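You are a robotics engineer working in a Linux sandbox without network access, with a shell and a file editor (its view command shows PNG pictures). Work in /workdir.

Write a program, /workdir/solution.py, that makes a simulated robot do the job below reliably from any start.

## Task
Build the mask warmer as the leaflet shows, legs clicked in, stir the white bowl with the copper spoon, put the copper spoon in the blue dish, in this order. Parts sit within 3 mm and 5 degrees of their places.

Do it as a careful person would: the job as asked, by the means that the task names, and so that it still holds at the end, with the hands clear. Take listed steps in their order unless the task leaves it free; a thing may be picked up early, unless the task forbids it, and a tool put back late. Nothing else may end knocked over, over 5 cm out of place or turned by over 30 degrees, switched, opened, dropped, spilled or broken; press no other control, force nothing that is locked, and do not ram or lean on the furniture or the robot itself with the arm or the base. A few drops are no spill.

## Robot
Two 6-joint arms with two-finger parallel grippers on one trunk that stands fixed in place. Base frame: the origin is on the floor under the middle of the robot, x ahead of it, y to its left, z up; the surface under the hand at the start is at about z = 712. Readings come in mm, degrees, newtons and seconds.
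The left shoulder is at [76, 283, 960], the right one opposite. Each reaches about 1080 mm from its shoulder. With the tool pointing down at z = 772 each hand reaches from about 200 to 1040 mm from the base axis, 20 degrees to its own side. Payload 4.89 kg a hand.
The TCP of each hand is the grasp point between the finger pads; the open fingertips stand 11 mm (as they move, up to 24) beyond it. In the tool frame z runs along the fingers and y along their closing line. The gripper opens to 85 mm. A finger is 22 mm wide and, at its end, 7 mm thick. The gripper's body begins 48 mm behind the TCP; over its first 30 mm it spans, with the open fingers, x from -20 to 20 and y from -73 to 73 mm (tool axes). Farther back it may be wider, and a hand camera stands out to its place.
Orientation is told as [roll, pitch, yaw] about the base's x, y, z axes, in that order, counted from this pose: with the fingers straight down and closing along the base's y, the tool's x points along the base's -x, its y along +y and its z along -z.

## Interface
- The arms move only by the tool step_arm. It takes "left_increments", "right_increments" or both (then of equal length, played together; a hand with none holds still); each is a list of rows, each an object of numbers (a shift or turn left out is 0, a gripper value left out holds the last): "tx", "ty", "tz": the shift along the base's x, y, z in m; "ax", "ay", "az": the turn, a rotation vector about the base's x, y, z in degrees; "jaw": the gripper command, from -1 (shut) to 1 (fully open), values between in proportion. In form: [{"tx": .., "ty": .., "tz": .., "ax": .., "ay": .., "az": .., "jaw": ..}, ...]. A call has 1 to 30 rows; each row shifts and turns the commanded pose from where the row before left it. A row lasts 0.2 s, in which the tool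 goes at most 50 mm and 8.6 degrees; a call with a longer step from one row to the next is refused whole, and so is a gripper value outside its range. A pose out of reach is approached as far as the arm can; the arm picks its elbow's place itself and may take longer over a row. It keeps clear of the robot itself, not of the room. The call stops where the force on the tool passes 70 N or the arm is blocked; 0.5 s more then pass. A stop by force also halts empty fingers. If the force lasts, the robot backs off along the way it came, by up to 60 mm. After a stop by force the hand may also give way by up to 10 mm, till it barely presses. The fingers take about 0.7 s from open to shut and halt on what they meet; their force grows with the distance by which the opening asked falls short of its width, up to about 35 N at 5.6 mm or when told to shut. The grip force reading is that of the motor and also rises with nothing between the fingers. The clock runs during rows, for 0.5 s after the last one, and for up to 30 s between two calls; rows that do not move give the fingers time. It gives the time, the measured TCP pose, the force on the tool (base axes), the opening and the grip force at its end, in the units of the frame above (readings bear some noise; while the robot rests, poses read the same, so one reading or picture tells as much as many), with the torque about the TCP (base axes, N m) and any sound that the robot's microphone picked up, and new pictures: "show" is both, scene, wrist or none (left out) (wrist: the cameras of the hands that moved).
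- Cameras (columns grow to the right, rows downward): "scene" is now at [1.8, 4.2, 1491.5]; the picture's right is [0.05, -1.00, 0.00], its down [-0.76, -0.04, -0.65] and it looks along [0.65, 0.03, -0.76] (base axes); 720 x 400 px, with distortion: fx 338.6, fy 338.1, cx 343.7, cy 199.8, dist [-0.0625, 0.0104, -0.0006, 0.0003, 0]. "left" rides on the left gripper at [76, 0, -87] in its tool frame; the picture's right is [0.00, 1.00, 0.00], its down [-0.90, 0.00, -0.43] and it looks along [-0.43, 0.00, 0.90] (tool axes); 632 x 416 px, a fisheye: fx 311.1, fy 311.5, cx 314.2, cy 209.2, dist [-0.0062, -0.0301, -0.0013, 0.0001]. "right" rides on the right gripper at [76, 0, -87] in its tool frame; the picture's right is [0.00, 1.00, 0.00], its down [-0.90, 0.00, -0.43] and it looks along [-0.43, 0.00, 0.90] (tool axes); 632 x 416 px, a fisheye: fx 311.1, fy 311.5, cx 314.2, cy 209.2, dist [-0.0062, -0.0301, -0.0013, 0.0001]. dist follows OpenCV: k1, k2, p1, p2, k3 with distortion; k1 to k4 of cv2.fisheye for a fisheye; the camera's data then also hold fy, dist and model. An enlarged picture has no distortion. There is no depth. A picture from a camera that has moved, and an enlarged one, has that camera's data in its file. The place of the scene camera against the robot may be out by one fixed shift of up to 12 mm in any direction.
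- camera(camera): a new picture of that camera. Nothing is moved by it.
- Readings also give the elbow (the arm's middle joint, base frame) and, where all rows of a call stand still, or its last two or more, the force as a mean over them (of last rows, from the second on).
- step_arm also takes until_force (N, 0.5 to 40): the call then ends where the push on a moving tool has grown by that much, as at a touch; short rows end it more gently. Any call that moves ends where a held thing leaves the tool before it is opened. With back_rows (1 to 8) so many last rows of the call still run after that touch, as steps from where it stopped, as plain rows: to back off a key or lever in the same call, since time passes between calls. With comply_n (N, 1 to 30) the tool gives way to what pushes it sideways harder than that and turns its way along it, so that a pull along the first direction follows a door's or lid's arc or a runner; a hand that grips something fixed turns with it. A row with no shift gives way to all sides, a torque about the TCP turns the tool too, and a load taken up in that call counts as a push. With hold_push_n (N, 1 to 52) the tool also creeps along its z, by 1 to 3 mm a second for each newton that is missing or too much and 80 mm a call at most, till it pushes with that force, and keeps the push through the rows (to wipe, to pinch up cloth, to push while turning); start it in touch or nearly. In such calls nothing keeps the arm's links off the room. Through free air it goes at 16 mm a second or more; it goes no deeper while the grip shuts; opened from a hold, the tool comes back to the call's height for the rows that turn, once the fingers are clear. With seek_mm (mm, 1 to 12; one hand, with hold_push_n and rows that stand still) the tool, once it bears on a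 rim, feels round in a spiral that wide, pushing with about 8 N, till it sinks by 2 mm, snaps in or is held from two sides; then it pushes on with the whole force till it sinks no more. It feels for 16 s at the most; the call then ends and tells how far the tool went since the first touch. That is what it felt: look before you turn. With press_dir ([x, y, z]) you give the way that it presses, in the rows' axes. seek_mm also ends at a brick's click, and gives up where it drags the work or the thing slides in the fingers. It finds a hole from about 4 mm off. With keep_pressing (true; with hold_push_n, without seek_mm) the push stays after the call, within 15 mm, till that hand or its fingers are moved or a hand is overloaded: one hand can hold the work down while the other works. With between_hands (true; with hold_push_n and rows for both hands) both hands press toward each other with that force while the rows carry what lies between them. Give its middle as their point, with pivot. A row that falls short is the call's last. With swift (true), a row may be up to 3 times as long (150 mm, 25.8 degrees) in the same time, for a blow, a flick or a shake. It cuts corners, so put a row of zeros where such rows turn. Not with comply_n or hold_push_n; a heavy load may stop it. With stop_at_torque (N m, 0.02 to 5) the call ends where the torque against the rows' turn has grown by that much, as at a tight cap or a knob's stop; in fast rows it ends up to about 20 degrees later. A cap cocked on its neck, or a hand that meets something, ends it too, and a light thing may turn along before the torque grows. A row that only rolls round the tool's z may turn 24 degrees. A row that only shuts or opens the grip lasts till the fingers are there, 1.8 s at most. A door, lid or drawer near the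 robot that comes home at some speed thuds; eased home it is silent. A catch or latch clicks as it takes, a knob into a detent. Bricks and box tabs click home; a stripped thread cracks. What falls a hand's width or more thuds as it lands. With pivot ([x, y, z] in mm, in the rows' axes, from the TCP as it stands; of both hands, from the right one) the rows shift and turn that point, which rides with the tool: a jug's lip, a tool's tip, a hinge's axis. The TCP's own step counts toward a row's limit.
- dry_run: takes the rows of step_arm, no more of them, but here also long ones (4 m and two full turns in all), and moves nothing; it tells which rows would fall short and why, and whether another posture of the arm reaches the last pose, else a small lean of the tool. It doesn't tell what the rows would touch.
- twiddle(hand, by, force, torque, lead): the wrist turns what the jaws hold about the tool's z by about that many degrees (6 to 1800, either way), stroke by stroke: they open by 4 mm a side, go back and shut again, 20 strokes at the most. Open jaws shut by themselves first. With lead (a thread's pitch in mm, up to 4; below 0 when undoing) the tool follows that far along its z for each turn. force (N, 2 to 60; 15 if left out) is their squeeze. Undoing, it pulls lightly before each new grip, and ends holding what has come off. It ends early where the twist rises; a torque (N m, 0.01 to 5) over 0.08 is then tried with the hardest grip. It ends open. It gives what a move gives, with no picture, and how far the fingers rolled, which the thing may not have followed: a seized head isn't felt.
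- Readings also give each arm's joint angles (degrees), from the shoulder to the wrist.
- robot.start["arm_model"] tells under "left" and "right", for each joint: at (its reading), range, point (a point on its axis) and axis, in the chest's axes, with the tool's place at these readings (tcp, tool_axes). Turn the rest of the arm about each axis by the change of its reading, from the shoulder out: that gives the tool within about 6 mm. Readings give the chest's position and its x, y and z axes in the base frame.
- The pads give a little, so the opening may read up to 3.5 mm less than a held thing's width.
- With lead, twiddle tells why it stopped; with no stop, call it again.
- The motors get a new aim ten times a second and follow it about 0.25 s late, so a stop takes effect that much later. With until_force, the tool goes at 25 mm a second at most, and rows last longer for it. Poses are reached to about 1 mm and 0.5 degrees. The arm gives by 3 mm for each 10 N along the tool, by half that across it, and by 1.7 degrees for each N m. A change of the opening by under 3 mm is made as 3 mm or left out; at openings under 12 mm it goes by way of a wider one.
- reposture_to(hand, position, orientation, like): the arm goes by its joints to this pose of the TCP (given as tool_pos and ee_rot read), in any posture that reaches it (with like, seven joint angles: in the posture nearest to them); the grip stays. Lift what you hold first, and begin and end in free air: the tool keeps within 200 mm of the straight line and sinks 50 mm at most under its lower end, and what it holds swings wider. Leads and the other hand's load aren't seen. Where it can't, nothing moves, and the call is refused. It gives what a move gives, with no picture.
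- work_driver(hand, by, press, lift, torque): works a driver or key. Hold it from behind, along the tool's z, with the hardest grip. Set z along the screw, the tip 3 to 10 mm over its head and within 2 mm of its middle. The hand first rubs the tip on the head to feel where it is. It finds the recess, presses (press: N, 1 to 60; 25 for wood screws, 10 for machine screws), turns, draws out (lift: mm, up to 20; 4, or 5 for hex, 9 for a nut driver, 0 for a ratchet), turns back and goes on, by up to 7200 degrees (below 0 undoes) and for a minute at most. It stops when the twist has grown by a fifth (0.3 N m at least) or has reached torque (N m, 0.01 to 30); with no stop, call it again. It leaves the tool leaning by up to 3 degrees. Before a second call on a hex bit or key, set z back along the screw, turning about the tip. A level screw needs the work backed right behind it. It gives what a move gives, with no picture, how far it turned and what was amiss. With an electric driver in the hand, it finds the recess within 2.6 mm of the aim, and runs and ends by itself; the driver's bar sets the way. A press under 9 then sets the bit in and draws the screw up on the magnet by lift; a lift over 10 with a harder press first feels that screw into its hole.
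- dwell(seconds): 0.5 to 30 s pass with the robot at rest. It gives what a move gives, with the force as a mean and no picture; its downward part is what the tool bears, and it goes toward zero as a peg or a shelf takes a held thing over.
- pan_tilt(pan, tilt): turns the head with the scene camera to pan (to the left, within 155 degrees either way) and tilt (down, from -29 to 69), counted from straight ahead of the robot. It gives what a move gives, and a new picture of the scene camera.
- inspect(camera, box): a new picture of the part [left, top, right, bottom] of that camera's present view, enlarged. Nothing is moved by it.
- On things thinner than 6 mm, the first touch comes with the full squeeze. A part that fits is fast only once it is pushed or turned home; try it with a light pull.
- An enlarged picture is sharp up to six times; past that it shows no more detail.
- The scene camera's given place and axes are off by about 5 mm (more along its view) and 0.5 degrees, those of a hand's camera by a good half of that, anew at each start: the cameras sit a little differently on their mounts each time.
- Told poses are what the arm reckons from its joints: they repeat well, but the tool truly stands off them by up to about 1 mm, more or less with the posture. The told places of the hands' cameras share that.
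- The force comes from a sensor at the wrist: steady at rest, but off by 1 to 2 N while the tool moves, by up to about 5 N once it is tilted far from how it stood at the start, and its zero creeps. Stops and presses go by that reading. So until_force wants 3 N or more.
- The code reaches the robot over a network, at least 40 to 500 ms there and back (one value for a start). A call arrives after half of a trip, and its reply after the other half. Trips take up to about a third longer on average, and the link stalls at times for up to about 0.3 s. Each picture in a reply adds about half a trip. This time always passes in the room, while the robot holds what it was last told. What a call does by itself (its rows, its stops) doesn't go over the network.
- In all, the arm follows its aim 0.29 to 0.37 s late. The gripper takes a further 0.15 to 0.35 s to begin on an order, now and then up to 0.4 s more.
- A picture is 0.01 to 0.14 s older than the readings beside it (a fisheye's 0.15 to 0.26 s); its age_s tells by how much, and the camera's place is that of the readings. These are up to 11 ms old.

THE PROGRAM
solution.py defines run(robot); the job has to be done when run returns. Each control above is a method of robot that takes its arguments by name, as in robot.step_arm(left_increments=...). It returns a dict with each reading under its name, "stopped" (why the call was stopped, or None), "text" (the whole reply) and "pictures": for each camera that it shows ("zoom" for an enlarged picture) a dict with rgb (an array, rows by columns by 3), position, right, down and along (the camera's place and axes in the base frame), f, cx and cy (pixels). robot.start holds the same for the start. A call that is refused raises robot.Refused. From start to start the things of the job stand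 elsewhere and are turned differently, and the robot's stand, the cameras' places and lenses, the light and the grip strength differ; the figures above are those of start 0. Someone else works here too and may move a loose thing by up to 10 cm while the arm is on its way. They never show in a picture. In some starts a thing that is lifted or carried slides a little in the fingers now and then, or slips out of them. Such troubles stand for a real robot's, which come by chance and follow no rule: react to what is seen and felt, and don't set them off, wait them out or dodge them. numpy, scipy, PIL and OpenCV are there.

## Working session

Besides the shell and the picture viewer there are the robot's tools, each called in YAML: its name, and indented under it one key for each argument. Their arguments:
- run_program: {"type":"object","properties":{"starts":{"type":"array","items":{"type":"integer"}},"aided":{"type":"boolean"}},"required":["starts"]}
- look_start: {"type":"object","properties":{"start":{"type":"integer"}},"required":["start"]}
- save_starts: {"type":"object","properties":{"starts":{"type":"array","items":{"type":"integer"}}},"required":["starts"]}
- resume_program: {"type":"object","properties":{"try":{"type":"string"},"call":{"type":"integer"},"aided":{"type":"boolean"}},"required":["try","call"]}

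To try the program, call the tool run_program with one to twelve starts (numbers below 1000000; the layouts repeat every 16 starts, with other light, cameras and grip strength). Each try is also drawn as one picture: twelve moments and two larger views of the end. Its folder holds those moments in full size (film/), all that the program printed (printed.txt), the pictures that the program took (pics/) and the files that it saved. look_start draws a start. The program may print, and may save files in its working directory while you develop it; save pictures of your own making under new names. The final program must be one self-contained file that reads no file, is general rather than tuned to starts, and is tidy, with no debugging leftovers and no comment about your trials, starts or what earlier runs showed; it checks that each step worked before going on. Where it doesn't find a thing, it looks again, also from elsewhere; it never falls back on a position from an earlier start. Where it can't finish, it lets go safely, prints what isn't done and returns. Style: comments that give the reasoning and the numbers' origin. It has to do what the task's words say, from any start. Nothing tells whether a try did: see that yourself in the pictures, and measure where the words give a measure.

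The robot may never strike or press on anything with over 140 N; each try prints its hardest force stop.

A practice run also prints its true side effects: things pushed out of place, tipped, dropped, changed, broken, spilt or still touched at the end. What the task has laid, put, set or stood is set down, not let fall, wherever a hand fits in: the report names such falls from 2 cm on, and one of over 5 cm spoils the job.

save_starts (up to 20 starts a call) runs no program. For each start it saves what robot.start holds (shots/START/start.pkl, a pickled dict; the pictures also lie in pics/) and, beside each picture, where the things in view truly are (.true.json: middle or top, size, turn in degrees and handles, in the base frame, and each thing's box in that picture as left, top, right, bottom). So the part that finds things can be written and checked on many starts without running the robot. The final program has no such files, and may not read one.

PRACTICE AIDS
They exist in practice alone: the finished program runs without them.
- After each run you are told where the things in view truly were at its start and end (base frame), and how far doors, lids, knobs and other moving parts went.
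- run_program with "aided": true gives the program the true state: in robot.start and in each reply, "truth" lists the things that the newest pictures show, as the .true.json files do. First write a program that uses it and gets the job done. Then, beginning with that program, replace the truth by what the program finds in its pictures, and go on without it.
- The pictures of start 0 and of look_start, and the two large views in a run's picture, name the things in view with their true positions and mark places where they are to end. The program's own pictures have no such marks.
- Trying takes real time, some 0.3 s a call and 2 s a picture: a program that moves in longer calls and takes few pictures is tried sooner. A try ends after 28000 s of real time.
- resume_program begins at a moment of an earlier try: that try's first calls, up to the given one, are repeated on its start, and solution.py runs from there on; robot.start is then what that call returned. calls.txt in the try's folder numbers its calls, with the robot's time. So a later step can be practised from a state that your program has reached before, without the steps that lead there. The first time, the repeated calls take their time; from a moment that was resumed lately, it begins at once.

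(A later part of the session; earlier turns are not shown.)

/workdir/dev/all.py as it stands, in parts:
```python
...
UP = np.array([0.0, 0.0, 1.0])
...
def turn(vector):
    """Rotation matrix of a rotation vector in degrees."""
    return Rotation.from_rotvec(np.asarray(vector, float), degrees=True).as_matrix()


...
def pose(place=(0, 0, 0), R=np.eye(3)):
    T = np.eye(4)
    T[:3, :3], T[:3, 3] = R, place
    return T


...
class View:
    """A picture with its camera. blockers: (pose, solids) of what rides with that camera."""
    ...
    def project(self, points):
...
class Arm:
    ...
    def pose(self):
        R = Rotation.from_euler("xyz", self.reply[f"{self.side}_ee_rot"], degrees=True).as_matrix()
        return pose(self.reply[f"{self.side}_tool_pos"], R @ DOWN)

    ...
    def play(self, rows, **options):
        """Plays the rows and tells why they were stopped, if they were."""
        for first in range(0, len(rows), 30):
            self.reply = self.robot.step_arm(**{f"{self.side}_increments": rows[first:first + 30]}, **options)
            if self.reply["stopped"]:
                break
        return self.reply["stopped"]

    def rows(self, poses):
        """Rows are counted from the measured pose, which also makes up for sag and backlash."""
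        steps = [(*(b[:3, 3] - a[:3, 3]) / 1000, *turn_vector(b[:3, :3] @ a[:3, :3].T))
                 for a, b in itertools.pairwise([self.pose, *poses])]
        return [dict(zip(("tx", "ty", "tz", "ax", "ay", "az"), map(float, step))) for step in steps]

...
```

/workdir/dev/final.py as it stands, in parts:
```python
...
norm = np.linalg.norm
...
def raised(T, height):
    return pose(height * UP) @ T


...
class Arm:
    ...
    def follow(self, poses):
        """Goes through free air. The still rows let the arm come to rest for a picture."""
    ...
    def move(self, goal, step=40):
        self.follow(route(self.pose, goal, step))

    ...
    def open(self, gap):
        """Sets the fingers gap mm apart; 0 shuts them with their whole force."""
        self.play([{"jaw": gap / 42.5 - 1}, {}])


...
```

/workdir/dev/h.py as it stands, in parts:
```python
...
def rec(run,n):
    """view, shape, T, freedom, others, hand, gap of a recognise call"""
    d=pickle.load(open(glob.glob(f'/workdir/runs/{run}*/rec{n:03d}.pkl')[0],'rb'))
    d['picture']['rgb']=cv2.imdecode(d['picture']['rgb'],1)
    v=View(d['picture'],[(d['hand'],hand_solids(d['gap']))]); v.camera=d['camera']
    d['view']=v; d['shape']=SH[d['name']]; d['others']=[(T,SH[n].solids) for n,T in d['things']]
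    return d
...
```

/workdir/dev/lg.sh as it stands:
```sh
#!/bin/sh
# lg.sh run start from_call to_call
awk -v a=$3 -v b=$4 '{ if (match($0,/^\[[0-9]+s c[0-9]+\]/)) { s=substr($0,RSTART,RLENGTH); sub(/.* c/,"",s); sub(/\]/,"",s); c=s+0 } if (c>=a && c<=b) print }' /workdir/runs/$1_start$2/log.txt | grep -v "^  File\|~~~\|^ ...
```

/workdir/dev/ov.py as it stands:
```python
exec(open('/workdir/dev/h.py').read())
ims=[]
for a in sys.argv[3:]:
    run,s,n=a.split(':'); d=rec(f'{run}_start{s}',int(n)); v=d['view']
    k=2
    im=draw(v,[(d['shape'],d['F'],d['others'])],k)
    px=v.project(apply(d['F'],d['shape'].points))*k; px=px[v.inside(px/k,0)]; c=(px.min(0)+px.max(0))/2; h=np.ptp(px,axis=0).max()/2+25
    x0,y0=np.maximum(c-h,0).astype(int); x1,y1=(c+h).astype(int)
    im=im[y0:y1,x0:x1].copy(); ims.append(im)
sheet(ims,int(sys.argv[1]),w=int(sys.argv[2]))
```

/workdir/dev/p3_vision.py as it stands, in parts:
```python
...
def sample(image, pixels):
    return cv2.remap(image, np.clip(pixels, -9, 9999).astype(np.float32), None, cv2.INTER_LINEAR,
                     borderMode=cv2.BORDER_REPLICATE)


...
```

```bash
cd /workdir/dev; ./lg.sh 040 37 250 412 165 | grep -v "creep (False\|confirm dish\|line_up"
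```

```text
[566s c256] #75 confirm bowl NO (626.9,-4.7,802.6 y22.2 t0.0) d=[ 0. -0.2 0. ] r=[0. 0. 7.8] ag=0.49/253 col=0.98
[569s c258] #76 spot base ok (631.3,6.1,711.6 y43.8 t0.0) d=[-1.1 -0.2 0. ] r=[ 0. 0. -0.5] ag=0.92/98 col=0.00
[569s c259] #77 confirm plate NO (631.6,6.1,797.6 y44.4 t0.0) d=[0.3 0.5 0. ] r=[0. 0. 0.9] ag=0.29/221 col=1.00
[573s c261] #78 spot plate ok (625.4,-5.7,797.6 y44.3 t0.0) d=[-0.3 -0. 0. ] r=[0. 0. 0.1] ag=0.74/230 col=1.00
[573s c261] #79 spot plate NO (666.3,5.3,797.6 y57.3 t0.0) d=[-0.1 -0.2 0. ] r=[0. 0. 0.] ag=0.28/109 col=1.00
 suspects plate 60 0 [(0.0, '(667.3,6.9,711.6 y32.7 t0.3)'), (0.0, '(680.4,-30.9,712.6 y80.6 t5.6)'), (0.0, '(675.5,50.1,709.5 y19.8 t7.2)')]
 suspects plate 200 0 [(0.27, '(647.4,-176.9,711.7 y75.2 t1.5)'), (0.18, '(486.5,-112.5,808.7 y47.6 t2.8)'), (0.0, '(666.5,20.8,710.4 y54.0 t0.7)')]
 suspects plate 200 80 [(0.45, '(803.7,-169.3,714.2 y44.0 t1.4)'), (0.0, '(627.5,47.5,711.5 y69.9 t0.2)'), (0.0, '(589.2,38.4,711.5 y26.9 t1.8)')]
[593s c269] #80 <genexpr> plate NO (803.7,-169.4,714.0 y43.9 t1.7) d=[-0.1 -0.1 -0.2] r=[-0.2 -0. -0.1] ag=0.42/1014 col=1.00
[598s c270] [648.1, -77.4, 966.6] w 0.0 g 15.9 F [-0.6, -0.2, 0.4] ['stopped in row 14 (left hand): the held thing left the tool; the commanded pose is now the measu
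[598s c270] TROUBLE stopped in row 14 (left hand): the held thing left the tool; the commanded pose is now the measured one
Trouble (stir the bowl): stopped in row 14 (left hand): the held thing left the tool; the commanded pose is now the measured one
[600s c271] [648.0, -77.7, 966.5] w 0.0 g 16.4 F [-0.5, -0.4, 0.2] []
[607s c275] #81 spot dish ok (386.3,-247.9,711.6 y139.1 t0.0) d=[ 1.8 -0.2 0. ] r=[ 0. 0. -0.1] ag=0.92/184 col=0.92
[611s c278] #82 spot dish ok (386.2,-247.5,711.6 y139.2 t0.0) d=[-0.1 1.7 0. ] r=[ 0. 0. -0.1] ag=0.95/184 col=0.90
 suspects spoon 60 0 [(0.34, '(669.5,-95.1,825.8 y-20.5 t169.8)'), (0.3, '(686.1,-26.4,808.0 y24.5 t6.3)'), (0.14, '(685.9,-30.3,824.7 y20.7 t173.2)')]
 suspects spoon 200 0 [(0.41, '(767.5,-227.7,750.2 y-84.9 t174.7)'), (0.4, '(765.5,-229.0,732.0 y-86.8 t3.9)'), (0.35, '(782.1,-238.6,730.5 y-86.2 t174.6)')]
[636s c285] #83 <genexpr> spoon NO (766.8,-227.0,751.4 y-84.8 t175.1) d=[-0.7 0.7 1.1] r=[-0.2 -2.1 -0.1] ag=0.42/260 col=0.05
[636s c285] #84 <genexpr> spoon NO (765.5,-229.3,731.8 y-87.6 t4.4) d=[ 0. -0.3 -0.2] r=[-0.7 -0.2 -0.8] ag=0.45/251 col=0.04
[636s c285] #85 <genexpr> spoon NO (782.2,-238.6,730.7 y-85.9 t174.0) d=[0.1 0. 0.2] r=[ 0.2 -1.1 0.1] ag=0.41/260 col=-0.02
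[636s c285] #86 <genexpr> spoon NO (781.5,-238.0,710.6 y-84.7 t3.5) d=[-0.6 0.5 -0.5] r=[ 0.4 5.2 -0.1] ag=0.39/260 col=0.00
 suspects spoon 200 80 [(0.8, '(672.2,-153.9,727.6 y55.4 t174.4)'), (0.74, '(664.0,-155.8,748.4 y54.2 t171.7)'), (0.58, '(672.8,-155.7,709.9 y56.4 t7.4)')]
[660s c290] #87 <genexpr> spoon ok (672.4,-154.2,725.4 y55.8 t175.5) d=[ 0.3 -0.3 -2.2] r=[ 1. -1.5 0.5] ag=0.96/260 col=0.92
[660s c290] #88 <genexpr> spoon ok (668.8,-152.9,737.0 y54.5 t172.4) d=[ 4.8 2.9 -11.4] r=[-0.1 -1.3 0.4] ag=0.85/260 col=0.90
[660s c290] #89 <genexpr> spoon ok (677.7,-157.1,703.8 y56.5 t29.3) d=[ 4.9 -1.5 -6.1] r=[-11.5 -20.9 1.8] ag=0.93/260 col=0.94
[660s c290] #90 <genexpr> spoon NO (689.7,-126.1,706.8 y60.1 t5.2) d=[ 2.3 0.7 -3.3] r=[-1.6 -4.4 0.7] ag=0.55/260 col=0.34
[660s c290] seek ('spoon', '(672.4,-154.2,725.4 y55.8 t175.5)')
[660s c290] make_room spoon
[672s c293] #91 spot spoon ok (663.1,-154.8,725.4 y60.8 t0.0) d=[-2.3 0.8 0. ] r=[0. 0. 1.6] ag=0.76/130 col=0.94
[672s c293] pick ('spoon', '(663.1,-154.8,725.4 y60.8 t0.0)', ([-43., 765., -75.]), [[0.31, -0.0, -0.95], [-55.66, 0.0, 26.54]], 'camx', np.float64(1.0))
[683s c296] #92 confirm spoon NO (664.3,-152.6,725.4 y60.9 t0.0) d=[1.2 2.2 0. ] r=[0. 0. 0.1] ag=0.44/122 col=0.65
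[683s c296] TROUBLE the spoon is no longer there
Trouble (stir the bowl): the spoon is no longer there
[691s c300] #93 spot dish ok (386.1,-247.8,711.6 y139.1 t0.0) d=[ 1.4 -0.2 0. ] r=[ 0. 0. -0.1] ag=0.96/184 col=0.94
[697s c303] #94 spot spoon ok (666.2,-152.4,725.4 y59.8 t0.0) d=[0.4 2.3 0. ] r=[0. 0. 0.6] ag=0.62/130 col=0.84
[697s c303] pick ('spoon', '(666.2,-152.4,725.4 y59.8 t0.0)', ([-43., 763., -77.]), [[0.31, -0.0, -0.95], [-55.66, 0.0, 26.54]], 'camx', np.float64(1.0))
[707s c306] #95 confirm spoon ok (669.9,-156.1,725.4 y55.6 t0.0) d=[ 3.6 -3.7 0. ] r=[ 0. 0. -4.2] ag=0.79/127 col=0.94
[715s c310] #96 confirm spoon ok (669.3,-157.6,725.4 y55.2 t0.0) d=[-0.5 -1.5 0. ] r=[ 0. 0. -0.4] ag=0.82/110 col=0.79
[716s c311] [638.3, -202.2, 748.0] w 12.2 g 21.7 F [-0.3, 0.2, -0.1] []
[719s c313] #97 check_load spoon ok (669.1,-157.6,754.7 y55.2 t0.2) d=[ 0.4 -0.3 -0.1] r=[ 0.1 0.1 -0. ] ag=0.84/96 col=0.79
 in hand spoon [ 0.4 -0.3 -0.1] [0.2 0.1 0.1] w 12.2 slide 0.5
[727s c316] #98 confirm bowl NO (632.5,6.2,802.6 y12.9 t0.0) d=[-0.3 -0.3 0. ] r=[ 0. 0. -0.6] ag=0.15/253 col=0.78
[731s c318] #99 spot base ok (628.8,3.7,711.6 y44.3 t0.0) d=[-1.1 -1. 0. ] r=[ 0. 0. -0.] ag=0.88/59 col=0.60
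[731s c319] #100 confirm plate ok (625.7,-5.6,797.6 y44.4 t0.0) d=[-3.1 -8.8 0. ] r=[0. 0. 0.4] ag=0.72/201 col=1.00
[731s c320] #101 confirm bowl ok (626.4,-4.7,802.6 y12.5 t0.0) d=[-0.7 -0.1 0. ] r=[ 0. 0. -1.9] ag=0.63/203 col=0.89
[736s c322] #102 confirm bowl NO (627.0,-4.8,802.6 y7.7 t0.0) d=[ 0.5 -0.1 0. ] r=[ 0. 0. -6.6] ag=0.49/251 col=0.98
[739s c324] #103 spot base ok (630.1,4.1,711.6 y44.2 t0.0) d=[-0.2 0.4 0. ] r=[ 0. 0. -0.1] ag=0.91/100 col=0.00
[739s c325] #104 confirm plate ok (626.0,-5.5,797.6 y44.3 t0.0) d=[-0.9 -0.3 0. ] r=[0. 0. 0.1] ag=0.72/206 col=1.00
[739s c326] #105 confirm bowl ok (626.9,-4.5,802.6 y16.7 t0.0) d=[0.1 0.2 0. ] r=[0. 0. 2.3] ag=0.63/210 col=0.88
[744s c328] #106 confirm bowl ok (627.2,-4.7,802.6 y22.0 t0.0) d=[ 0.3 -0.2 0. ] r=[0. 0. 7.7] ag=0.57/215 col=0.98
[744s c329] #107 check_load spoon ok (561.6,-50.4,968.8 y154.3 t18.7) d=[-0.2 -0.8 -0.3] r=[-0.5 -0.3 0.2] ag=0.68/98 col=0.76
 in hand spoon [-0.2 -0.8 -0.3] [ 0.3 -0.5 -0.2] w 12.2 slide 0.5
 specks before 0.0
[754s c332] creep (True, ([ 0.1, -0.9, 2. ]), [-2.9, -0.1, 1.4], '(642.9,-14.7,900.5 y149.1 t81.7)')
[754s c332] TROUBLE the spoon did not get down into the bowl
Trouble (stir the bowl): the spoon did not get down into the bowl
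[755s c333] [630.5, -7.2, 957.6] w 12.2 g 22.5 F [-3.1, 0.1, 0.6] []
[762s c336] #108 confirm bowl ok (626.8,-4.7,802.6 y20.7 t0.0) d=[-0.3 -0. 0. ] r=[0. 0. 6.4] ag=0.61/218 col=0.98
[762s c337] #109 check_load spoon ok (562.4,-51.0,969.0 y154.3 t19.0) d=[-0.2 -0.2 -0.4] r=[-0.2 0. 0.1] ag=0.74/96 col=0.75
 in hand spoon [-0.2 -0.2 -0.4] [ 0.2 -0. -0.1] w 12.2 slide 0.4
 specks before 0.0
[773s c340] creep (True, ([-0.1, -0.2, 1.5]), [-2.9, 0.3, 1.1], '(642.7,-14.2,900.1 y148.4 t82.1)')
[773s c340] TROUBLE the spoon did not get down into the bowl
Trouble (stir the bowl): the spoon did not get down into the bowl
[774s c341] [629.8, -6.3, 957.4] w 11.9 g 21.6 F [-3.0, 0.4, 0.5] []
[777s c342] lay_down (669.3,-157.6,725.4 y55.2 t0.0)
[793s c345] creep (True, ([-0. , -0.4, 4.7]), [-0.3, 0.0, 1.0], '(669.3,-158.0,715.1 y55.3 t0.1)')
[803s c350] #110 spot dish ok (386.0,-247.7,711.6 y139.1 t0.0) d=[1.2 1.4 0. ] r=[ 0. 0. -0.1] ag=0.93/184 col=0.92
[807s c353] #111 spot dish ok (386.2,-247.8,711.6 y139.0 t0.0) d=[ 1.6 -0.1 0. ] r=[ 0. 0. -0.2] ag=0.93/184 col=0.92
 suspects spoon 60 0 [(0.61, '(670.6,-153.2,728.8 y61.5 t173.8)'), (0.52, '(669.3,-117.5,733.2 y72.9 t2.1)'), (0.51, '(651.2,-116.6,825.0 y59.2 t170.6)')]
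[825s c358] #112 <genexpr> spoon ok (673.4,-152.8,728.7 y59.8 t173.8) d=[ 2.8 0.3 -0.1] r=[-1.8 -3.1 -1.4] ag=0.87/260 col=0.33
[825s c358] #113 <genexpr> spoon NO (669.5,-117.7,732.7 y72.9 t3.9) d=[ 0.1 -0.2 -0.5] r=[0.6 2.2 0.1] ag=0.46/239 col=-0.05
[825s c358] #114 <genexpr> spoon ok (670.5,-152.2,709.2 y60.7 t3.6) d=[ 1. -2.6 -5.1] r=[-0.8 0.6 -0.5] ag=0.74/254 col=0.37
[825s c358] #115 <genexpr> spoon NO (666.2,-152.4,728.5 y65.3 t2.2) d=[ 0.4 -0.7 -1.2] r=[0.5 0. 0.3] ag=0.55/260 col=0.30
[825s c358] seek ('spoon', '(673.4,-152.8,728.7 y59.8 t173.8)')
[825s c358] pick ('spoon', '(673.4,-152.8,728.7 y59.8 t173.8)', ([-43., 762., -76.]), [[0.31, -0.0, -0.95], [-55.66, 0.0, 26.54]], 'camx', np.float64(1.0))
[837s c361] #116 confirm spoon ok (673.7,-151.6,728.7 y59.7 t173.8) d=[0.3 1.2 0. ] r=[-0. -0. -0.1] ag=0.78/130 col=0.88
[844s c364] creep (True, ([-0.4, 0.5, 4.9]), [-0.3, 0.4, 0.4], '')
[844s c365] #117 confirm spoon ok (673.7,-151.7,728.7 y59.7 t173.8) d=[-0.1 -0. 0. ] r=[-0. 0. -0.] ag=0.73/116 col=0.65
[846s c366] [645.1, -199.2, 738.3] w 11.9 g 21.7 F [-0.1, -0.1, 0.1] []
[848s c368] #118 check_load spoon ok (672.6,-150.8,759.3 y58.9 t173.4) d=[-0.3 0.6 1. ] r=[-0.4 -0.5 -0.8] ag=0.86/98 col=0.57
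 in hand spoon [-0.3 0.6 1. ] [-0.9 -0.1 0.5] w 11.9 slide 1.7
[857s c371] #119 confirm bowl NO (627.0,-4.5,802.6 y21.3 t0.0) d=[0.2 0.3 0. ] r=[0. 0. 7.] ag=0.49/254 col=0.97
[860s c373] #120 spot base ok (629.9,3.2,711.6 y44.1 t0.0) d=[-1.6 0.5 0. ] r=[0. 0. 1.4] ag=0.81/101 col=0.00
[860s c373] #121 spot base NO (662.7,34.1,711.6 y1.6 t0.0) d=[-2.3 -5. 0. ] r=[ 0. 0. -4.5] ag=0.30/37 col=0.00
 suspects base 60 0 [(0.71, '(631.0,4.0,711.6 y44.3 t0.0)'), (0.31, '(659.3,45.3,711.6 y21.1 t0.0)'), (0.0, '(674.7,1.2,711.6 y83.3 t0.0)')]
[870s c377] #122 <genexpr> base ok (630.9,3.8,711.6 y44.1 t0.0) d=[-0. -0.2 0. ] r=[ 0. 0. -0.2] ag=0.61/195 col=0.25
[870s c377] #123 <genexpr> base NO (674.4,0.9,711.6 y83.4 t0.0) d=[-0.3 -0.3 0. ] r=[0. 0. 0.1] ag=0.12/90 col=0.00
[870s c377] seek ('base', '(630.9,3.8,711.6 y44.1 t0.0)')
[870s c378] #124 confirm plate ok (626.8,-5.4,797.6 y44.1 t0.0) d=[-0.1 0.4 0. ] r=[ 0. 0. -0.1] ag=0.77/197 col=1.00
[870s c379] #125 confirm bowl ok (627.1,-5.7,802.6 y12.2 t0.0) d=[-0.4 -1. 0. ] r=[ 0. 0. -1.9] ag=0.53/212 col=0.61
[878s c381] #126 confirm bowl ok (626.8,-4.7,802.6 y17.2 t0.0) d=[-0.4 1. 0. ] r=[0. 0. 3.] ag=0.63/210 col=0.98
[878s c382] #127 check_load spoon ok (557.5,-48.4,981.5 y152.9 t154.4) d=[ 0. 0. -0.5] r=[-0.8 -0.5 -0. ] ag=0.80/98 col=0.78
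 in hand spoon [ 0. 0. -0.5] [ 0.5 -0.7 0. ] w 11.9 slide 0.2
 specks before 0.0
[942s c395] #128 confirm bowl ok (627.2,-4.6,802.6 y15.8 t0.0) d=[0.4 0.1 0. ] r=[0. 0. 1.7] ag=0.57/213 col=0.97
 specks after 0.0
[942s c397] bring [-51. 764. 10.]
[949s c400] #130 check_load spoon ok (386.3,-248.2,756.2 y139.5 t172.7) d=[-0. 0.1 -0.3] r=[-1. 0.1 0.4] ag=0.85/99 col=0.92
 in hand spoon [-0. 0.1 -0.3] [ 0.9 -0.6 -0.1] w 11.9 slide 0.4
[955s c403] creep (True, ([-0.4, -0.1, 4.1]), [0.8, 0.2, 0.9], '(382.6,-249.1,733.7 y138.9 t173.5)')
[964s c408] #131 check_seated spoon ok (382.4,-249.5,732.6 y139.1 t173.5) d=[-0.2 -0.9 0. ] r=[ 0. -0. 0.1] ag=0.88/130 col=0.96
[970s c411] #132 check_seated bowl ok (626.5,-5.3,803.9 y14.1 t0.4) d=[-0.7 -0.7 1.3] r=[-0.2 -0.3 0. ] ag=0.86/258 col=0.69
The job is done.
```

```bash
cd /workdir/dev; cat > /tmp/probe.py <<'EOF'

def run(robot):
    np.set_printoptions(suppress=True,precision=1,linewidth=200)
    a=Arm(robot,'left'); print('hand',a.pose.round(3).tolist(),a.gap)
    def tr(r):
        for t in r.get('truth',[]):
            if t['name'] in('copper spoon','white bowl'): print({k:v for k,v in t.items() if k!='box'})
    r=robot.camera(camera='scene'); tr(r); v=View(r['pictures']['scene'])
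    x,y=v.project(np.array([768,-75,880.])).astype(int).tolist()
    robot.inspect(camera='scene',box=[x-50,y-45,x+50,y+45]); r=robot.camera(camera='left'); tr(r)
    middle=a.pose
    done=np.arange(1,3*12+1)/12; radii=26*np.clip(2*done,0,1)
    ps=[pose(turn(360*n*UP)@(r,0,0))@middle for r,n in zip(radii,done)]
    for k in range(0,36,3):
        a.play(a.rows(ps[k:k+3])+[{}]); r=robot.camera(camera='left'); 
        t={t['name']:t for t in r['truth']}; s=t.get('copper spoon',{})
        print(k,(a.pose-middle)[:3,3],a.reply['left_ft_force'],a.gap,s.get('centre'),s.get('tilt'),s.get('yaw'),s.get('foot_top_z'),t.get('white bowl',{}).get('centre'))
EOF
cat all.py /tmp/probe.py > ../solution.py; python ov.py 4 300 040:37:75 040:37:106 040:44:64 040:44:66
```

```text
(no output)
```

resume_program:
  try: "040_start45"
  call: 256
  aided: true

```text
start 45: the program ran to its end; ended at 527 s after 27 calls; force stops 0; side effects: warm spoon is still touched; picture: runs/041_start45/film.png
truly, at the start (base frame, mm): red candle cup middle [586.0, -27.0, 727.0], turned -84.0 degrees; beeswax candle middle [579.0, -226.0, 732.0], turned -135.0 degrees; warming plate middle [957.0, 68.0, 721.0], turned -103.0 degrees; white bowl middle [702.0, -263.0, 744.0], turned -30.0 degrees; brass leg middle [871.0, 288.0, 765.0], turned -25.0 degrees; brass leg middle [850.0, 243.0, 765.0], turned -25.0 degrees; brass leg middle [828.0, 198.0, 765.0], turned -25.0 degrees; brass leg middle [807.0, 153.0, 765.0], turned -25.0 degrees; copper spoon middle [684.0, 79.0, 720.0], turned 176.0 degrees; blue dish top [495.0, -288.0, 715.0], turned -51.0 degrees; blue dish middle [495.0, -288.0, 719.0], turned -51.0 degrees; wrapped shea bar middle [446.0, -404.0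, 722.0], turned -127.0 degrees; flat oil bottle middle [512.0, -460.0, 721.0], turned -55.0 degrees; honey tin middle [383.0, -347.0, 722.0], turned -135.0 degrees; leg block middle [839.0, 220.0, 722.0], turned -115.0 degrees; pink gift box inner wall middle [366.0, -491.0, 713.0], turned to 0.0 degrees (shut 90.0, open 0.0)
truly, at the end (base frame, mm): red candle cup middle [768.0, -75.0, 734.0], turned -84.0 degrees; beeswax candle middle [766.0, -74.0, 743.0], turned -119.0 degrees; warming plate middle [767.0, -75.0, 807.0], turned -135.0 degrees; white bowl middle [768.0, -76.0, 835.0], turned -46.0 degrees; brass leg middle [694.0, -75.0, 766.0], turned -59.0 degrees; brass leg middle [768.0, -1.0, 766.0], turned -30.0 degrees; brass leg middle [768.0, -148.0, 766.0], turned -55.0 degrees; copper spoon middle [806.0, -82.0, 900.0], turned 137.0 degrees; blue dish top [495.0, -288.0, 715.0], turned -51.0 degrees; warmer base middle [768.0, -75.0, 722.0], turned -135.0 degrees; leaflet middle [979.0, -299.0, 845.0], turned -140.0 degrees; leg block middle [839.0, 220.0, 722.0], turned -115.0 degrees; blue dish middle [495.0, -288.0, 719.0], turned -51.0 degrees; pink gift box left side middle [339.0, -675.0, 713.0], turned to 0.0 degrees (shut 90.0, open 0.0); pink gift box middle [260.0, -597.0, 713.0], turned 135.0 degrees; pink gift box left front ear middle [407.0, -606.0, 713.0], turned to -0.0 degrees (shut 90.0, open 0.0)
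truly, parts that move: pink gift box inner wall turns from 90 (shut) to 0 (open) degrees: 0 at the start, 0 to 0 on the way, 0 at the end; pink gift box left side turns from 90 (shut) to 0 (open) degrees: 0 at the start, 0 to 0 on the way, 0 at the end; pink gift box left front ear turns from 90 (shut) to 0 (open) degrees: -0 at the start, -0 to -0 on the way, -0 at the end; pink gift box front wall turns from 90 (shut) to 0 (open) degrees: -0 at the start, -0 to -0 on the way, -0 at the end; pink gift box wall top turns from 90 (shut) to 0 (open) degrees: -0 at the start, -0 to -0 on the way, -0 at the end
hand [[-0.104, 0.493, 0.864, 770.2], [0.061, 0.87, -0.489, -77.2], [-0.993, 0.002, -0.12, 952.1], [0.0, 0.0, 0.0, 1.0]] 12.0
{'name': 'white bowl', 'centre': [768.0, -76.0, 835.0], 'size': [122.0, 122.0, 64.0], 'yaw': -46.0, 'tilt': 0, 'foot_top_z': [803.0, 867.0]}
{'name': 'copper spoon', 'centre': [780.0, -82.0, 900.0], 'size': [175.0, 33.0, 16.0], 'yaw': 138.0, 'tilt': 84, 'foot_top_z': [812.0, 988.0]}
{'name': 'white bowl', 'centre': [768.0, -76.0, 835.0], 'size': [122.0, 122.0, 64.0], 'yaw': -46.0, 'tilt': 0, 'foot_top_z': [803.0, 867.0]}
{'name': 'copper spoon', 'centre': [780.0, -82.0, 900.0], 'size': [175.0, 33.0, 16.0], 'yaw': 138.0, 'tilt': 84, 'foot_top_z': [812.0, 988.0]}
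0 [ 0.7 12.2  0. ] [-6.5, 1.0, -0.9] 12.0 [780.0, -69.0, 900.0] 84 138.0 [812.0, 988.0] [768.0, -76.0, 835.0]
3 [-26.    0.9  -0.2] [-6.5, 1.3, -1.4] 12.0 [754.0, -81.0, 900.0] 84 138.0 [812.0, 988.0] [768.0, -76.0, 835.0]
6 [ -0.1 -26.3   0.3] [-7.1, 1.5, -1.0] 12.0 [780.0, -108.0, 901.0] 84 138.0 [812.0, 989.0] [768.0, -76.0, 835.0]
9 [25.9 -0.4  0. ] [-6.9, 0.5, -0.6] 12.0 [806.0, -82.0, 900.0] 84 138.0 [812.0, 988.0] [768.0, -76.0, 835.0]
12 [-0.2 26.8 -0.1] [-6.4, 0.9, -0.8] 12.0 [780.0, -55.0, 900.0] 84 138.0 [812.0, 988.0] [768.0, -76.0, 835.0]
15 [-25.8  -0.4   0.3] [-6.2, 1.2, -1.0] 12.0 [754.0, -82.0, 900.0] 84 137.0 [812.0, 989.0] [768.0, -76.0, 835.0]
18 [  0.4 -25.5  -0.1] [-6.8, 1.4, 0.1] 12.0 [780.0, -107.0, 900.0] 84 137.0 [812.0, 988.0] [768.0, -76.0, 835.0]
21 [25.6 -0.9  0.4] [-6.9, 1.0, -1.4] 12.0 [806.0, -82.0, 901.0] 84 137.0 [812.0, 989.0] [768.0, -76.0, 835.0]
24 [-0.1 26.   0. ] [-6.0, 0.8, -0.9] 12.0 [780.0, -56.0, 900.0] 84 137.0 [812.0, 988.0] [768.0, -76.0, 835.0]
27 [-26.    0.4  -0.5] [-6.8, 1.8, -1.0] 12.0 [754.0, -81.0, 900.0] 84 135.0 [811.0, 988.0] [768.0, -76.0, 835.0]
30 [  0.4 -26.    0.1] [-6.9, 1.2, -0.2] 12.0 [780.0, -108.0, 900.0] 84 136.0 [812.0, 989.0] [768.0, -76.0, 835.0]
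33 [25.8  0.   0.4] [-7.1, 1.2, -1.4] 12.0 [806.0, -82.0, 900.0] 84 137.0 [812.0, 989.0] [768.0, -76.0, 835.0]
```

View /tmp/a.png

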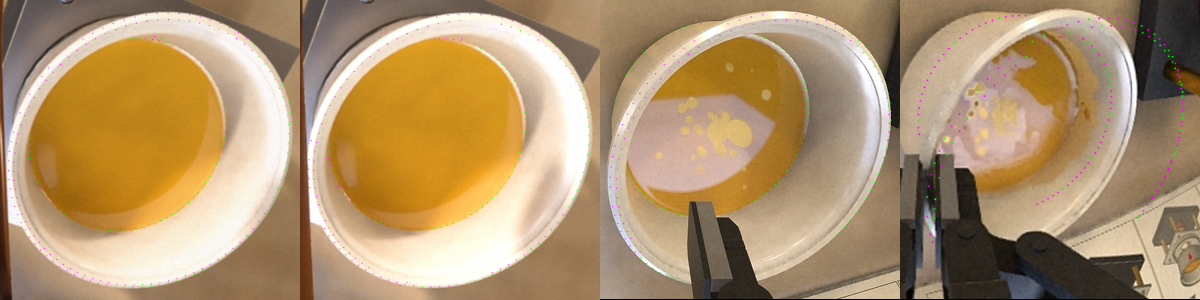

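```bash
cd /workdir/dev; grep -n "confirm bowl\|specks" ../runs/040_start45/log.txt | tail -9 | cut -c1-100; python - <<'EOF'
exec(open('h.py').read())
d=rec('040_start45',72); print(d['name'],d['hand'].round(4).tolist())
EOF
cat > probe_stir.py <<'EOF'

def run(robot):
    np.set_printoptions(suppress=True,precision=1,linewidth=200)
    a=Arm(robot,'left'); middle=a.pose
    V=np.array(VPOSE); V=pose(V[:3,3],Rotation.from_matrix(V[:3,:3]).as_matrix())
    def measure():
        a.move(raised(middle,75),20); a.move(V)
        v=View(robot.camera(camera='left')['pictures']['left']); c=np.array([768,-76,825.])
        x,y=v.project(c).astype(int).tolist(); view=View(robot.inspect(camera='left',box=[x-75,y-75,x+75,y+75])['pictures']['zoom'])
        ticks = np.arange(-40.0, 41); grid = np.stack([*np.meshgrid(ticks, ticks), np.zeros((81, 81))], -1)
        pale = sample(view.logs, view.project(c + grid)) @ np.float32([-1, 0, 1])
        drops = cv2.morphologyEx(pale, cv2.MORPH_TOPHAT, cv2.getStructuringElement(cv2.MORPH_ELLIPSE, (21, 21)))[norm(grid, axis=2) < 28]
        a.move(raised(middle,75)); a.move(middle,10)
        return round(float(np.mean(drops>.25)),3),round(float(drops.mean()),3),a.gap
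    print(measure())
    for dx,dy,dz,R,rounds in CONDS:
        M=pose((dx,dy,dz))@middle
        done=np.arange(1,rounds*12+1)/12; radii=R*np.clip(2*np.minimum(done,rounds-done),0,1)
        a.follow([pose(turn(360*n*UP)@(r,0,0))@M for r,n in zip(radii,done)])
        print((dx,dy,dz,R,rounds),measure())
EOF
```

```text
170:   specks before 0.271
172:[561s c266] #74 confirm bowl ok (771.4,-74.7,803.0 y-19.4 t0.0) d=[2.6 1.  0. ] r=[ 0.   0.  -4.
173:   specks after 0.246
174:[566s c270] #75 confirm bowl ok (770.9,-74.6,803.0 y-16.3 t0.0) d=[-0.5  0.1  0. ] r=[ 0.   0.  
175:   specks after 0.234
197:[643s c300] #85 confirm bowl ok (771.4,-74.7,803.0 y-21.1 t0.0) d=[ 0.4 -0.2  0. ] r=[ 0.   0.  
200:   specks before 0.246
202:[708s c314] #87 confirm bowl ok (771.3,-74.9,803.0 y-16.7 t0.0) d=[-0.  -0.2  0. ] r=[ 0.   0.  
203:   specks after 0.0
bowl [[-0.8968, 0.4354, 0.0793, 731.0], [0.4335, 0.9002, -0.0403, -134.5], [-0.0889, -0.0017, -0.996, 1008.0], [0.0, 0.0, 0.0, 1.0]]
```

```bash
cd /workdir/dev; ls; cat build.sh; wc -l p*.py dbg.py; cat p1_geom.py p2_shapes.py
```

```text
all.py
ba.py
ba2.py
blob.py
build.sh
dbg.py
e.py
e1.py
e2.py
e3.py
e4.py
e5.py
ed.py
ex.sh
final.py
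fixes.pkl
geo.pkl
geo.py
h.py
kin.py
layouts.json
lg.sh
lib0.py
mont.py
obs.py
ov.py
p1_geom.py
p2.bak
p2_shapes.py
p3.bak
p3_vision.py
p4_arm.py
p5.bak
p5_world.py
p6.bak
p6_job.py
probe_stir.py
recs.py
st.py
t1.py
t10.py
t11.py
t12.py
t13.py
t14.py
t15.py
t2.py
t3.py
t4.py
t5.py
t6.py
t7.py
t8.py
t9.py
util.py
vt.py
#!/bin/sh
cd /workdir/dev
cat p1_geom.py p2_shapes.py p3_vision.py p4_arm.py p5_world.py p6_job.py > all.py
grep -v '#DBG' all.py > final.py
if [ "$1" = final ]; then cp final.py ../solution.py; else cat all.py dbg.py $1 > ../solution.py; fi
python -c "import time;t=time.time();exec(open('/workdir/solution.py').read());print('ok',round(time.time()-t,1))"
   74 p1_geom.py
  203 p2_shapes.py
  236 p3_vision.py
  124 p4_arm.py
  288 p5_world.py
  462 p6_job.py
   20 probe_stir.py
   77 dbg.py
 1484 total
import functools
import itertools

import cv2
import numpy as np
from scipy.ndimage import median_filter
from scipy.optimize import least_squares
from scipy.spatial import Delaunay, KDTree
from scipy.spatial.transform import Rotation


# ------------------------------------------------------------------ poses
# A pose is a 4x4 matrix, in mm, in the base frame unless it is said otherwise.

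TABLE = 712.0
UP = np.array([0.0, 0.0, 1.0])
inv = np.linalg.inv
norm = np.linalg.norm


def turn(vector):
    """Rotation matrix of a rotation vector in degrees."""
    return Rotation.from_rotvec(np.asarray(vector, float), degrees=True).as_matrix()


def turn_vector(R):
    return Rotation.from_matrix(R[:3, :3]).as_rotvec(degrees=True)


def pose(place=(0, 0, 0), R=np.eye(3)):
    T = np.eye(4)
    T[:3, :3], T[:3, 3] = R, place
    return T


def flat(x, y, z, yaw=0.0):
    return pose((x, y, z), turn(yaw * UP))


def raised(T, height):
    return pose(height * UP) @ T


def nudged(T, d):
    """T shifted by d[:3] and turned about its own origin by d[3:] (degrees)."""
    return pose(T[:3, 3] + d[:3], turn(d[3:]) @ T[:3, :3])


def about(T, point, axis):
    """The nudge that turns T about an axis through a point."""
    return np.concatenate([np.cross(np.radians(axis), T[:3, 3] - point), axis])


def apply(T, points):
    return np.asarray(points, float) @ T[:3, :3].T + T[:3, 3]


def heading(vector):
    return np.degrees(np.arctan2(vector[1], vector[0]))


def tilt(T):
    """Angle between a part's own up and the vertical."""
    return np.degrees(np.arccos(np.clip(T[2, 2], -1, 1)))


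def apart(A, B):
    """Level distance between two poses."""
    return norm(A[:2, 3] - B[:2, 3])


def wrap(angle, period=360):
    return (angle + period / 2) % period - period / 2


# ------------------------------------------------------------------ shapes
# The parts are found by their edges, which hold up under any light. Each shape has its
# origin in the middle of its underside. The sizes were measured in enlarged pictures.

def line(*corners, step=3.0):
    """Points along a chain of corners, each with its direction."""
    rows = []
    for a, b in itertools.pairwise(np.array(corners, float)):
        count = max(1, round(norm(b - a) / step))
        share = (np.arange(count)[:, None] + 0.5) / count
        rows.append(np.hstack([a + share * (b - a), np.tile((b - a) / norm(b - a), (count, 1))]))
    return np.vstack(rows)


def circle(radius, z, x=0.0, y=0.0):
    a = np.linspace(0, 2 * np.pi, int(np.clip(3 * radius, 20, 90)), endpoint=False)
    c, s = np.cos(a), np.sin(a)
    return np.column_stack([x + radius * c, y + radius * s, z + 0 * a, -s, c, 0 * a])


def oblong(x, y, z, corner=0.0):
    """A rectangle of these half sizes with rounded corners."""
    angles = np.radians(np.linspace(0, 90, 5 if corner else 1))
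    ring = [(sx * (x - corner) + corner * np.cos(a + k * np.pi / 2),
             sy * (y - corner) + corner * np.sin(a + k * np.pi / 2), z)
            for k, (sx, sy) in enumerate([(1, 1), (-1, 1), (-1, -1), (1, -1)]) for a in angles]
    return line(*ring, ring[0])


class Box:
    def __init__(self, low, high):
        self.low, self.high = np.minimum(low, high), np.maximum(low, high)

    def crossed(self, start, way):
        a, b = (self.low - start) / way, (self.high - start) / way
        enter, leave = np.minimum(a, b).max(1), np.maximum(a, b).min(1)
        return np.maximum(enter, 0) < np.minimum(leave, 1)

    def points(self):
        """Points on its faces, closer together than a leg is thick."""
        ticks = [np.linspace(a, b, int((b - a) / 9) + 2) for a, b in zip(self.low, self.high)]
        grid = np.stack(np.meshgrid(*ticks), -1).reshape(-1, 3)
        return grid[((grid == self.low) | (grid == self.high)).any(1)]


class Tube:
    """An upright tube, solid if its inner radius is 0."""

    def __init__(self, inner, outer, low, high):
        self.inner, self.outer, self.low, self.high = inner, outer, low, high

    def crossed(self, start, way):
        ends = np.clip((np.array([[self.low], [self.high]]) - start[:, 2]) / way[:, 2], 0, 1)
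        first, last = ends.min(0), ends.max(0)
        nearest = -(start[:, :2] * way[:, :2]).sum(1) / (way[:, :2] ** 2).sum(1)
        radii = [norm(start[:, :2] + t[:, None] * way[:, :2], axis=1)
                 for t in (first, last, np.clip(nearest, first, last))]
        return (first < last) & (radii[2] < self.outer) & (np.maximum(*radii[:2]) >= self.inner)

    def points(self):
        return np.vstack([circle(self.outer, z)[:, :3] for z in (self.low, self.high)])


class Shape:
    """edges: points with directions. solids: what hides edges. walls: round walls, whose outline
    depends on the viewpoint, as (radius, z) below and above. period: the turn after which it
    looks the same (0 if round). colour: a test that should hold at the points of patch, and not
    at those of halo. least: the share of its edges that shows under any light."""

    def __init__(self, name, edges, solids=(), walls=(), period=0, colour=None, patch=None, halo=(), least=0.6):
        self.name, self.edges = name, np.vstack(edges)
        self.solids, self.walls, self.period, self.least = solids, walls, period, least
        self.colour, self.patch, self.halo = colour, patch, np.reshape(halo, (-1, 3))
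        self.radius = norm(self.edges[:, :2], axis=1).max()
        self.points = np.vstack([self.edges[::3, :3], *(solid.points() for solid in solids)])
        self.height = self.points[:, 2].max()
        self.size = norm(self.points - self.height / 2 * UP, axis=1).max()

    def middle(self, T):
        return apply(T, self.height / 2 * UP)

    def outline(self, T, eye):
        """The edges as seen from the point eye, in the shape's own frame."""
        eye = apply(inv(T), eye)
        rows = [self.edges]
        for (r0, z0), (r1, z1) in self.walls:
            slope = (r1 - r0) / (z1 - z0)
            reach = (r0 + slope * (eye[2] - z0)) / max(norm(eye[:2]), 1e-6)
            if abs(reach) < 1:
                for side in (-1, 1):
                    a = np.arctan2(eye[1], eye[0]) + side * np.arccos(reach)
                    out = np.array([np.cos(a), np.sin(a), 0])
                    rows.append(line(r0 * out + z0 * UP, r1 * out + z1 * UP, step=2.0))
        return np.vstack(rows)


def disc(inner, outer, z):
    return np.vstack([circle(r, z)[::3, :3] for r in np.linspace(inner, outer, 3)])


def stripes(a, b, *sides):
    """Points from a to b, set off along y by each of the sides."""
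    return np.vstack([line(a, b)[:, :3] + (0, side, 0) for side in sides])


# Colours are told against the table around the thing, which takes the light's own colour out:
# how much lighter, redder (red over green) and yellower (green over blue), in logarithms.
def glass_red(light, red, yellow):
    return (light < -0.2) & (red > 0.26)


def wax(light, red, yellow):
    return (light > 0.02) & (red < 0.09) & (yellow - red > 0.08)


def golden(light, red, yellow):
    return yellow > 0.3


def blue(light, red, yellow):
    return (light > -0.3) & (red + yellow < -0.3)


def slate(light, red, yellow):
    return (light < -0.1) & (red + yellow < -0.15)


def walnut(light, red, yellow):
    return (light < -0.2) & (red > 0)


def copper(light, red, yellow):
    return red > 0.11


SOCKETS = [(x, y) for x in (-52, 52) for y in (-52, 52)]
SLOTS = [(x, 0) for x in (-75, -25, 25, 75)]
BASE = Shape("base", [oblong(75, 75, 20), circle(25, 20)] + [circle(4.5, 20, *s) for s in SOCKETS],
             [Box((-74, -74, 0), (74, 74, 19.5))], period=90,
             colour=slate, patch=disc(35, 65, 20))
BLOCK = Shape("leg block", [oblong(100, 25, 20)], [Box((-99, -24, 0), (99, 24, 19.5))], period=180,
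              colour=walnut, patch=oblong(92, 18, 20)[::2, :3], least=0.5)
CUP = Shape("cup", [circle(24, 30), circle(21, 30), circle(24, 0)], [Tube(21.5, 23.5, 0, 29.5)],
            [((24, 0), (24, 30))], colour=glass_red, patch=disc(17, 22, 30))
CANDLE = Shape("candle", [circle(18.9, 39.3), circle(18.9, 1)], [Tube(0, 18.4, 0, 39)],
               [((19, 1), (19, 39))], colour=wax, patch=disc(5, 14, 40))
LEG = Shape("leg", [circle(7, 11), circle(7, 76.8), circle(3, 77.5), circle(1.2, 89.5)[::2]],
            [Tube(0, 3.5, 0, 11), Tube(0, 6.7, 11, 76.8), Tube(0, 2.7, 77, 85.8)],
            [((7, 11), (7, 76.8)), ((3, 77), (3, 85.8)), ((3, 85.8), (1.2, 89.5))], colour=golden, least=0.65,
            patch=stripes((0, 0, 15), (0, 0, 73), -3, 3), halo=stripes((0, 0, 15), (0, 0, 73), -14, 14))
PLATE = Shape("plate", [oblong(70, 70, 5), circle(20, 5), circle(55.5, 18.5), circle(53.5, 16)]
              + [circle(4, 5, *s) for s in SOCKETS],
              [Box((-69, -69, 0), (69, 69, 4.5)), Tube(54.5, 57.5, 5, 17.5)], period=90)
BOWL = Shape("bowl", [circle(61.2, 63), circle(59, 64.5), circle(49, 22), circle(50.2, 0.7)],
             [Tube(0, 49.8, 0, 20), Tube(51.5, 54, 20, 45), Tube(54, 57, 45, 58), Tube(56.5, 60.5, 58, 62.5)],
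             colour=golden, patch=disc(30, 44, 22), least=0.5)
DISH = Shape("dish", [oblong(106, 36, 12, 20)], [Box((-100, -30, 0), (100, 30, 3))], period=180,
             colour=blue, patch=oblong(80, 15, 5)[::2, :3])
# One side of the spoon, from the end of its handle to the tip of its bowl: x, half width, z.
SPOON_SIDE = np.array([
    (-87.5, 0, 2.3), (-86, 3, 2.3), (-83, 5.7, 2.3), (-78, 6.3, 2.8), (-64, 5.9, 5.4), (-44, 4.9, 9), (-24, 3.7, 12.6),
    (-4, 2.8, 15.5), (16, 2.3, 15.5), (26, 2.3, 11.3), (35, 2.8, 8.4), (37.4, 8, 8.8), (43.5, 13.3, 9), (52.4, 16.2, 9),
    (62, 16.5, 9), (73, 14, 8.6), (82, 8.8, 8.5), (86, 4, 8.5), (87.5, 0, 8.3)])
SPOON = Shape("spoon", [line(*SPOON_SIDE), line(*SPOON_SIDE * (1, -1, 1))], period=360, colour=copper,
              patch=np.vstack([stripes((-75, 0, 4), (0, 0, 15), 0), disc(4, 11, 6) + (60, 0, 0)]),
              halo=np.vstack([stripes((-75, 0, 4), (20, 0, 10), -15, 15), stripes((45, 0, 8), (75, 0, 8), -26, 26)]))

# A leg that has fallen lies on its side, and the spoon may lie face down, on its neck and its tip.
ON_ITS_SIDE = pose((-44, 0, 7), turn((0, 90, 0)))
FACE_DOWN = pose((0, 0, 17.5), turn((0, 6.5, 0)) @ turn((180, 0, 0)))
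LYING_LEG = Shape("lying leg", [oblong(33, 7, 7)], period=180, colour=golden,
                  patch=apply(ON_ITS_SIDE, LEG.patch), halo=stripes((-27, 0, 7), (27, 0, 7), -14, 14))
# Where a part may come to rest: the outline to search for, the part's poses in that outline's
# frame, and heights over the table. The base and the block are 20 mm high, their holes end at
# 9 mm, and what lies on the legs is at about 95 mm.
LANDINGS = {CUP: [(CUP, [pose()], (0, 15))], CANDLE: [(CANDLE, [pose()], (0, 20))],
            LEG: [(LYING_LEG, [ON_ITS_SIDE], (0, 10, 20)), (LEG, [pose()], (9,))],
            PLATE: [(PLATE, [pose()], (0, 95))], BOWL: [(BOWL, [pose()], (0, 95))],
            SPOON: [(SPOON, [pose(), FACE_DOWN], (0, 20, 95))]}


def fingertip(gap):
    """How far the fingertips stand beyond the TCP: the linkage swings them on an arc."""
    return np.interp(gap, [0, 14, 25, 37, 48, 60, 85], [23.9, 24.4, 24.0, 22.8, 21.2, 18.8, 11.1])


def hand_solids(gap):
    """The gripper in the tool frame, a little oversize, for masking it in its camera's pictures."""
    tip, half = fingertip(gap), gap / 2
    solids = [Box((-40, -48, -260), (40, 48, -62))]
    for s in (-1, 1):
        solids += [Box((-13, s * (half - 0.7), tip - 40), (13, s * (half + 10), tip + 2)),
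                   Box((-11, s * half, tip - 40), (11, s * (half + 17), tip - 5)),
                   Box((-21, s * (half - 1), tip - 60), (21, s * (half + 24), tip - 38)),
                   Box((-21, s * 5, -85), (21, s * (67 + gap / 9), tip - 56))]
    return solids


@functools.cache
def hand_points(gap):
    """Points all over the gripper and the housing of its camera, in the tool frame."""
    return np.vstack([box.points() for box in [*hand_solids(gap), Box((45, -24, -125), (102, 24, -70))]])
```

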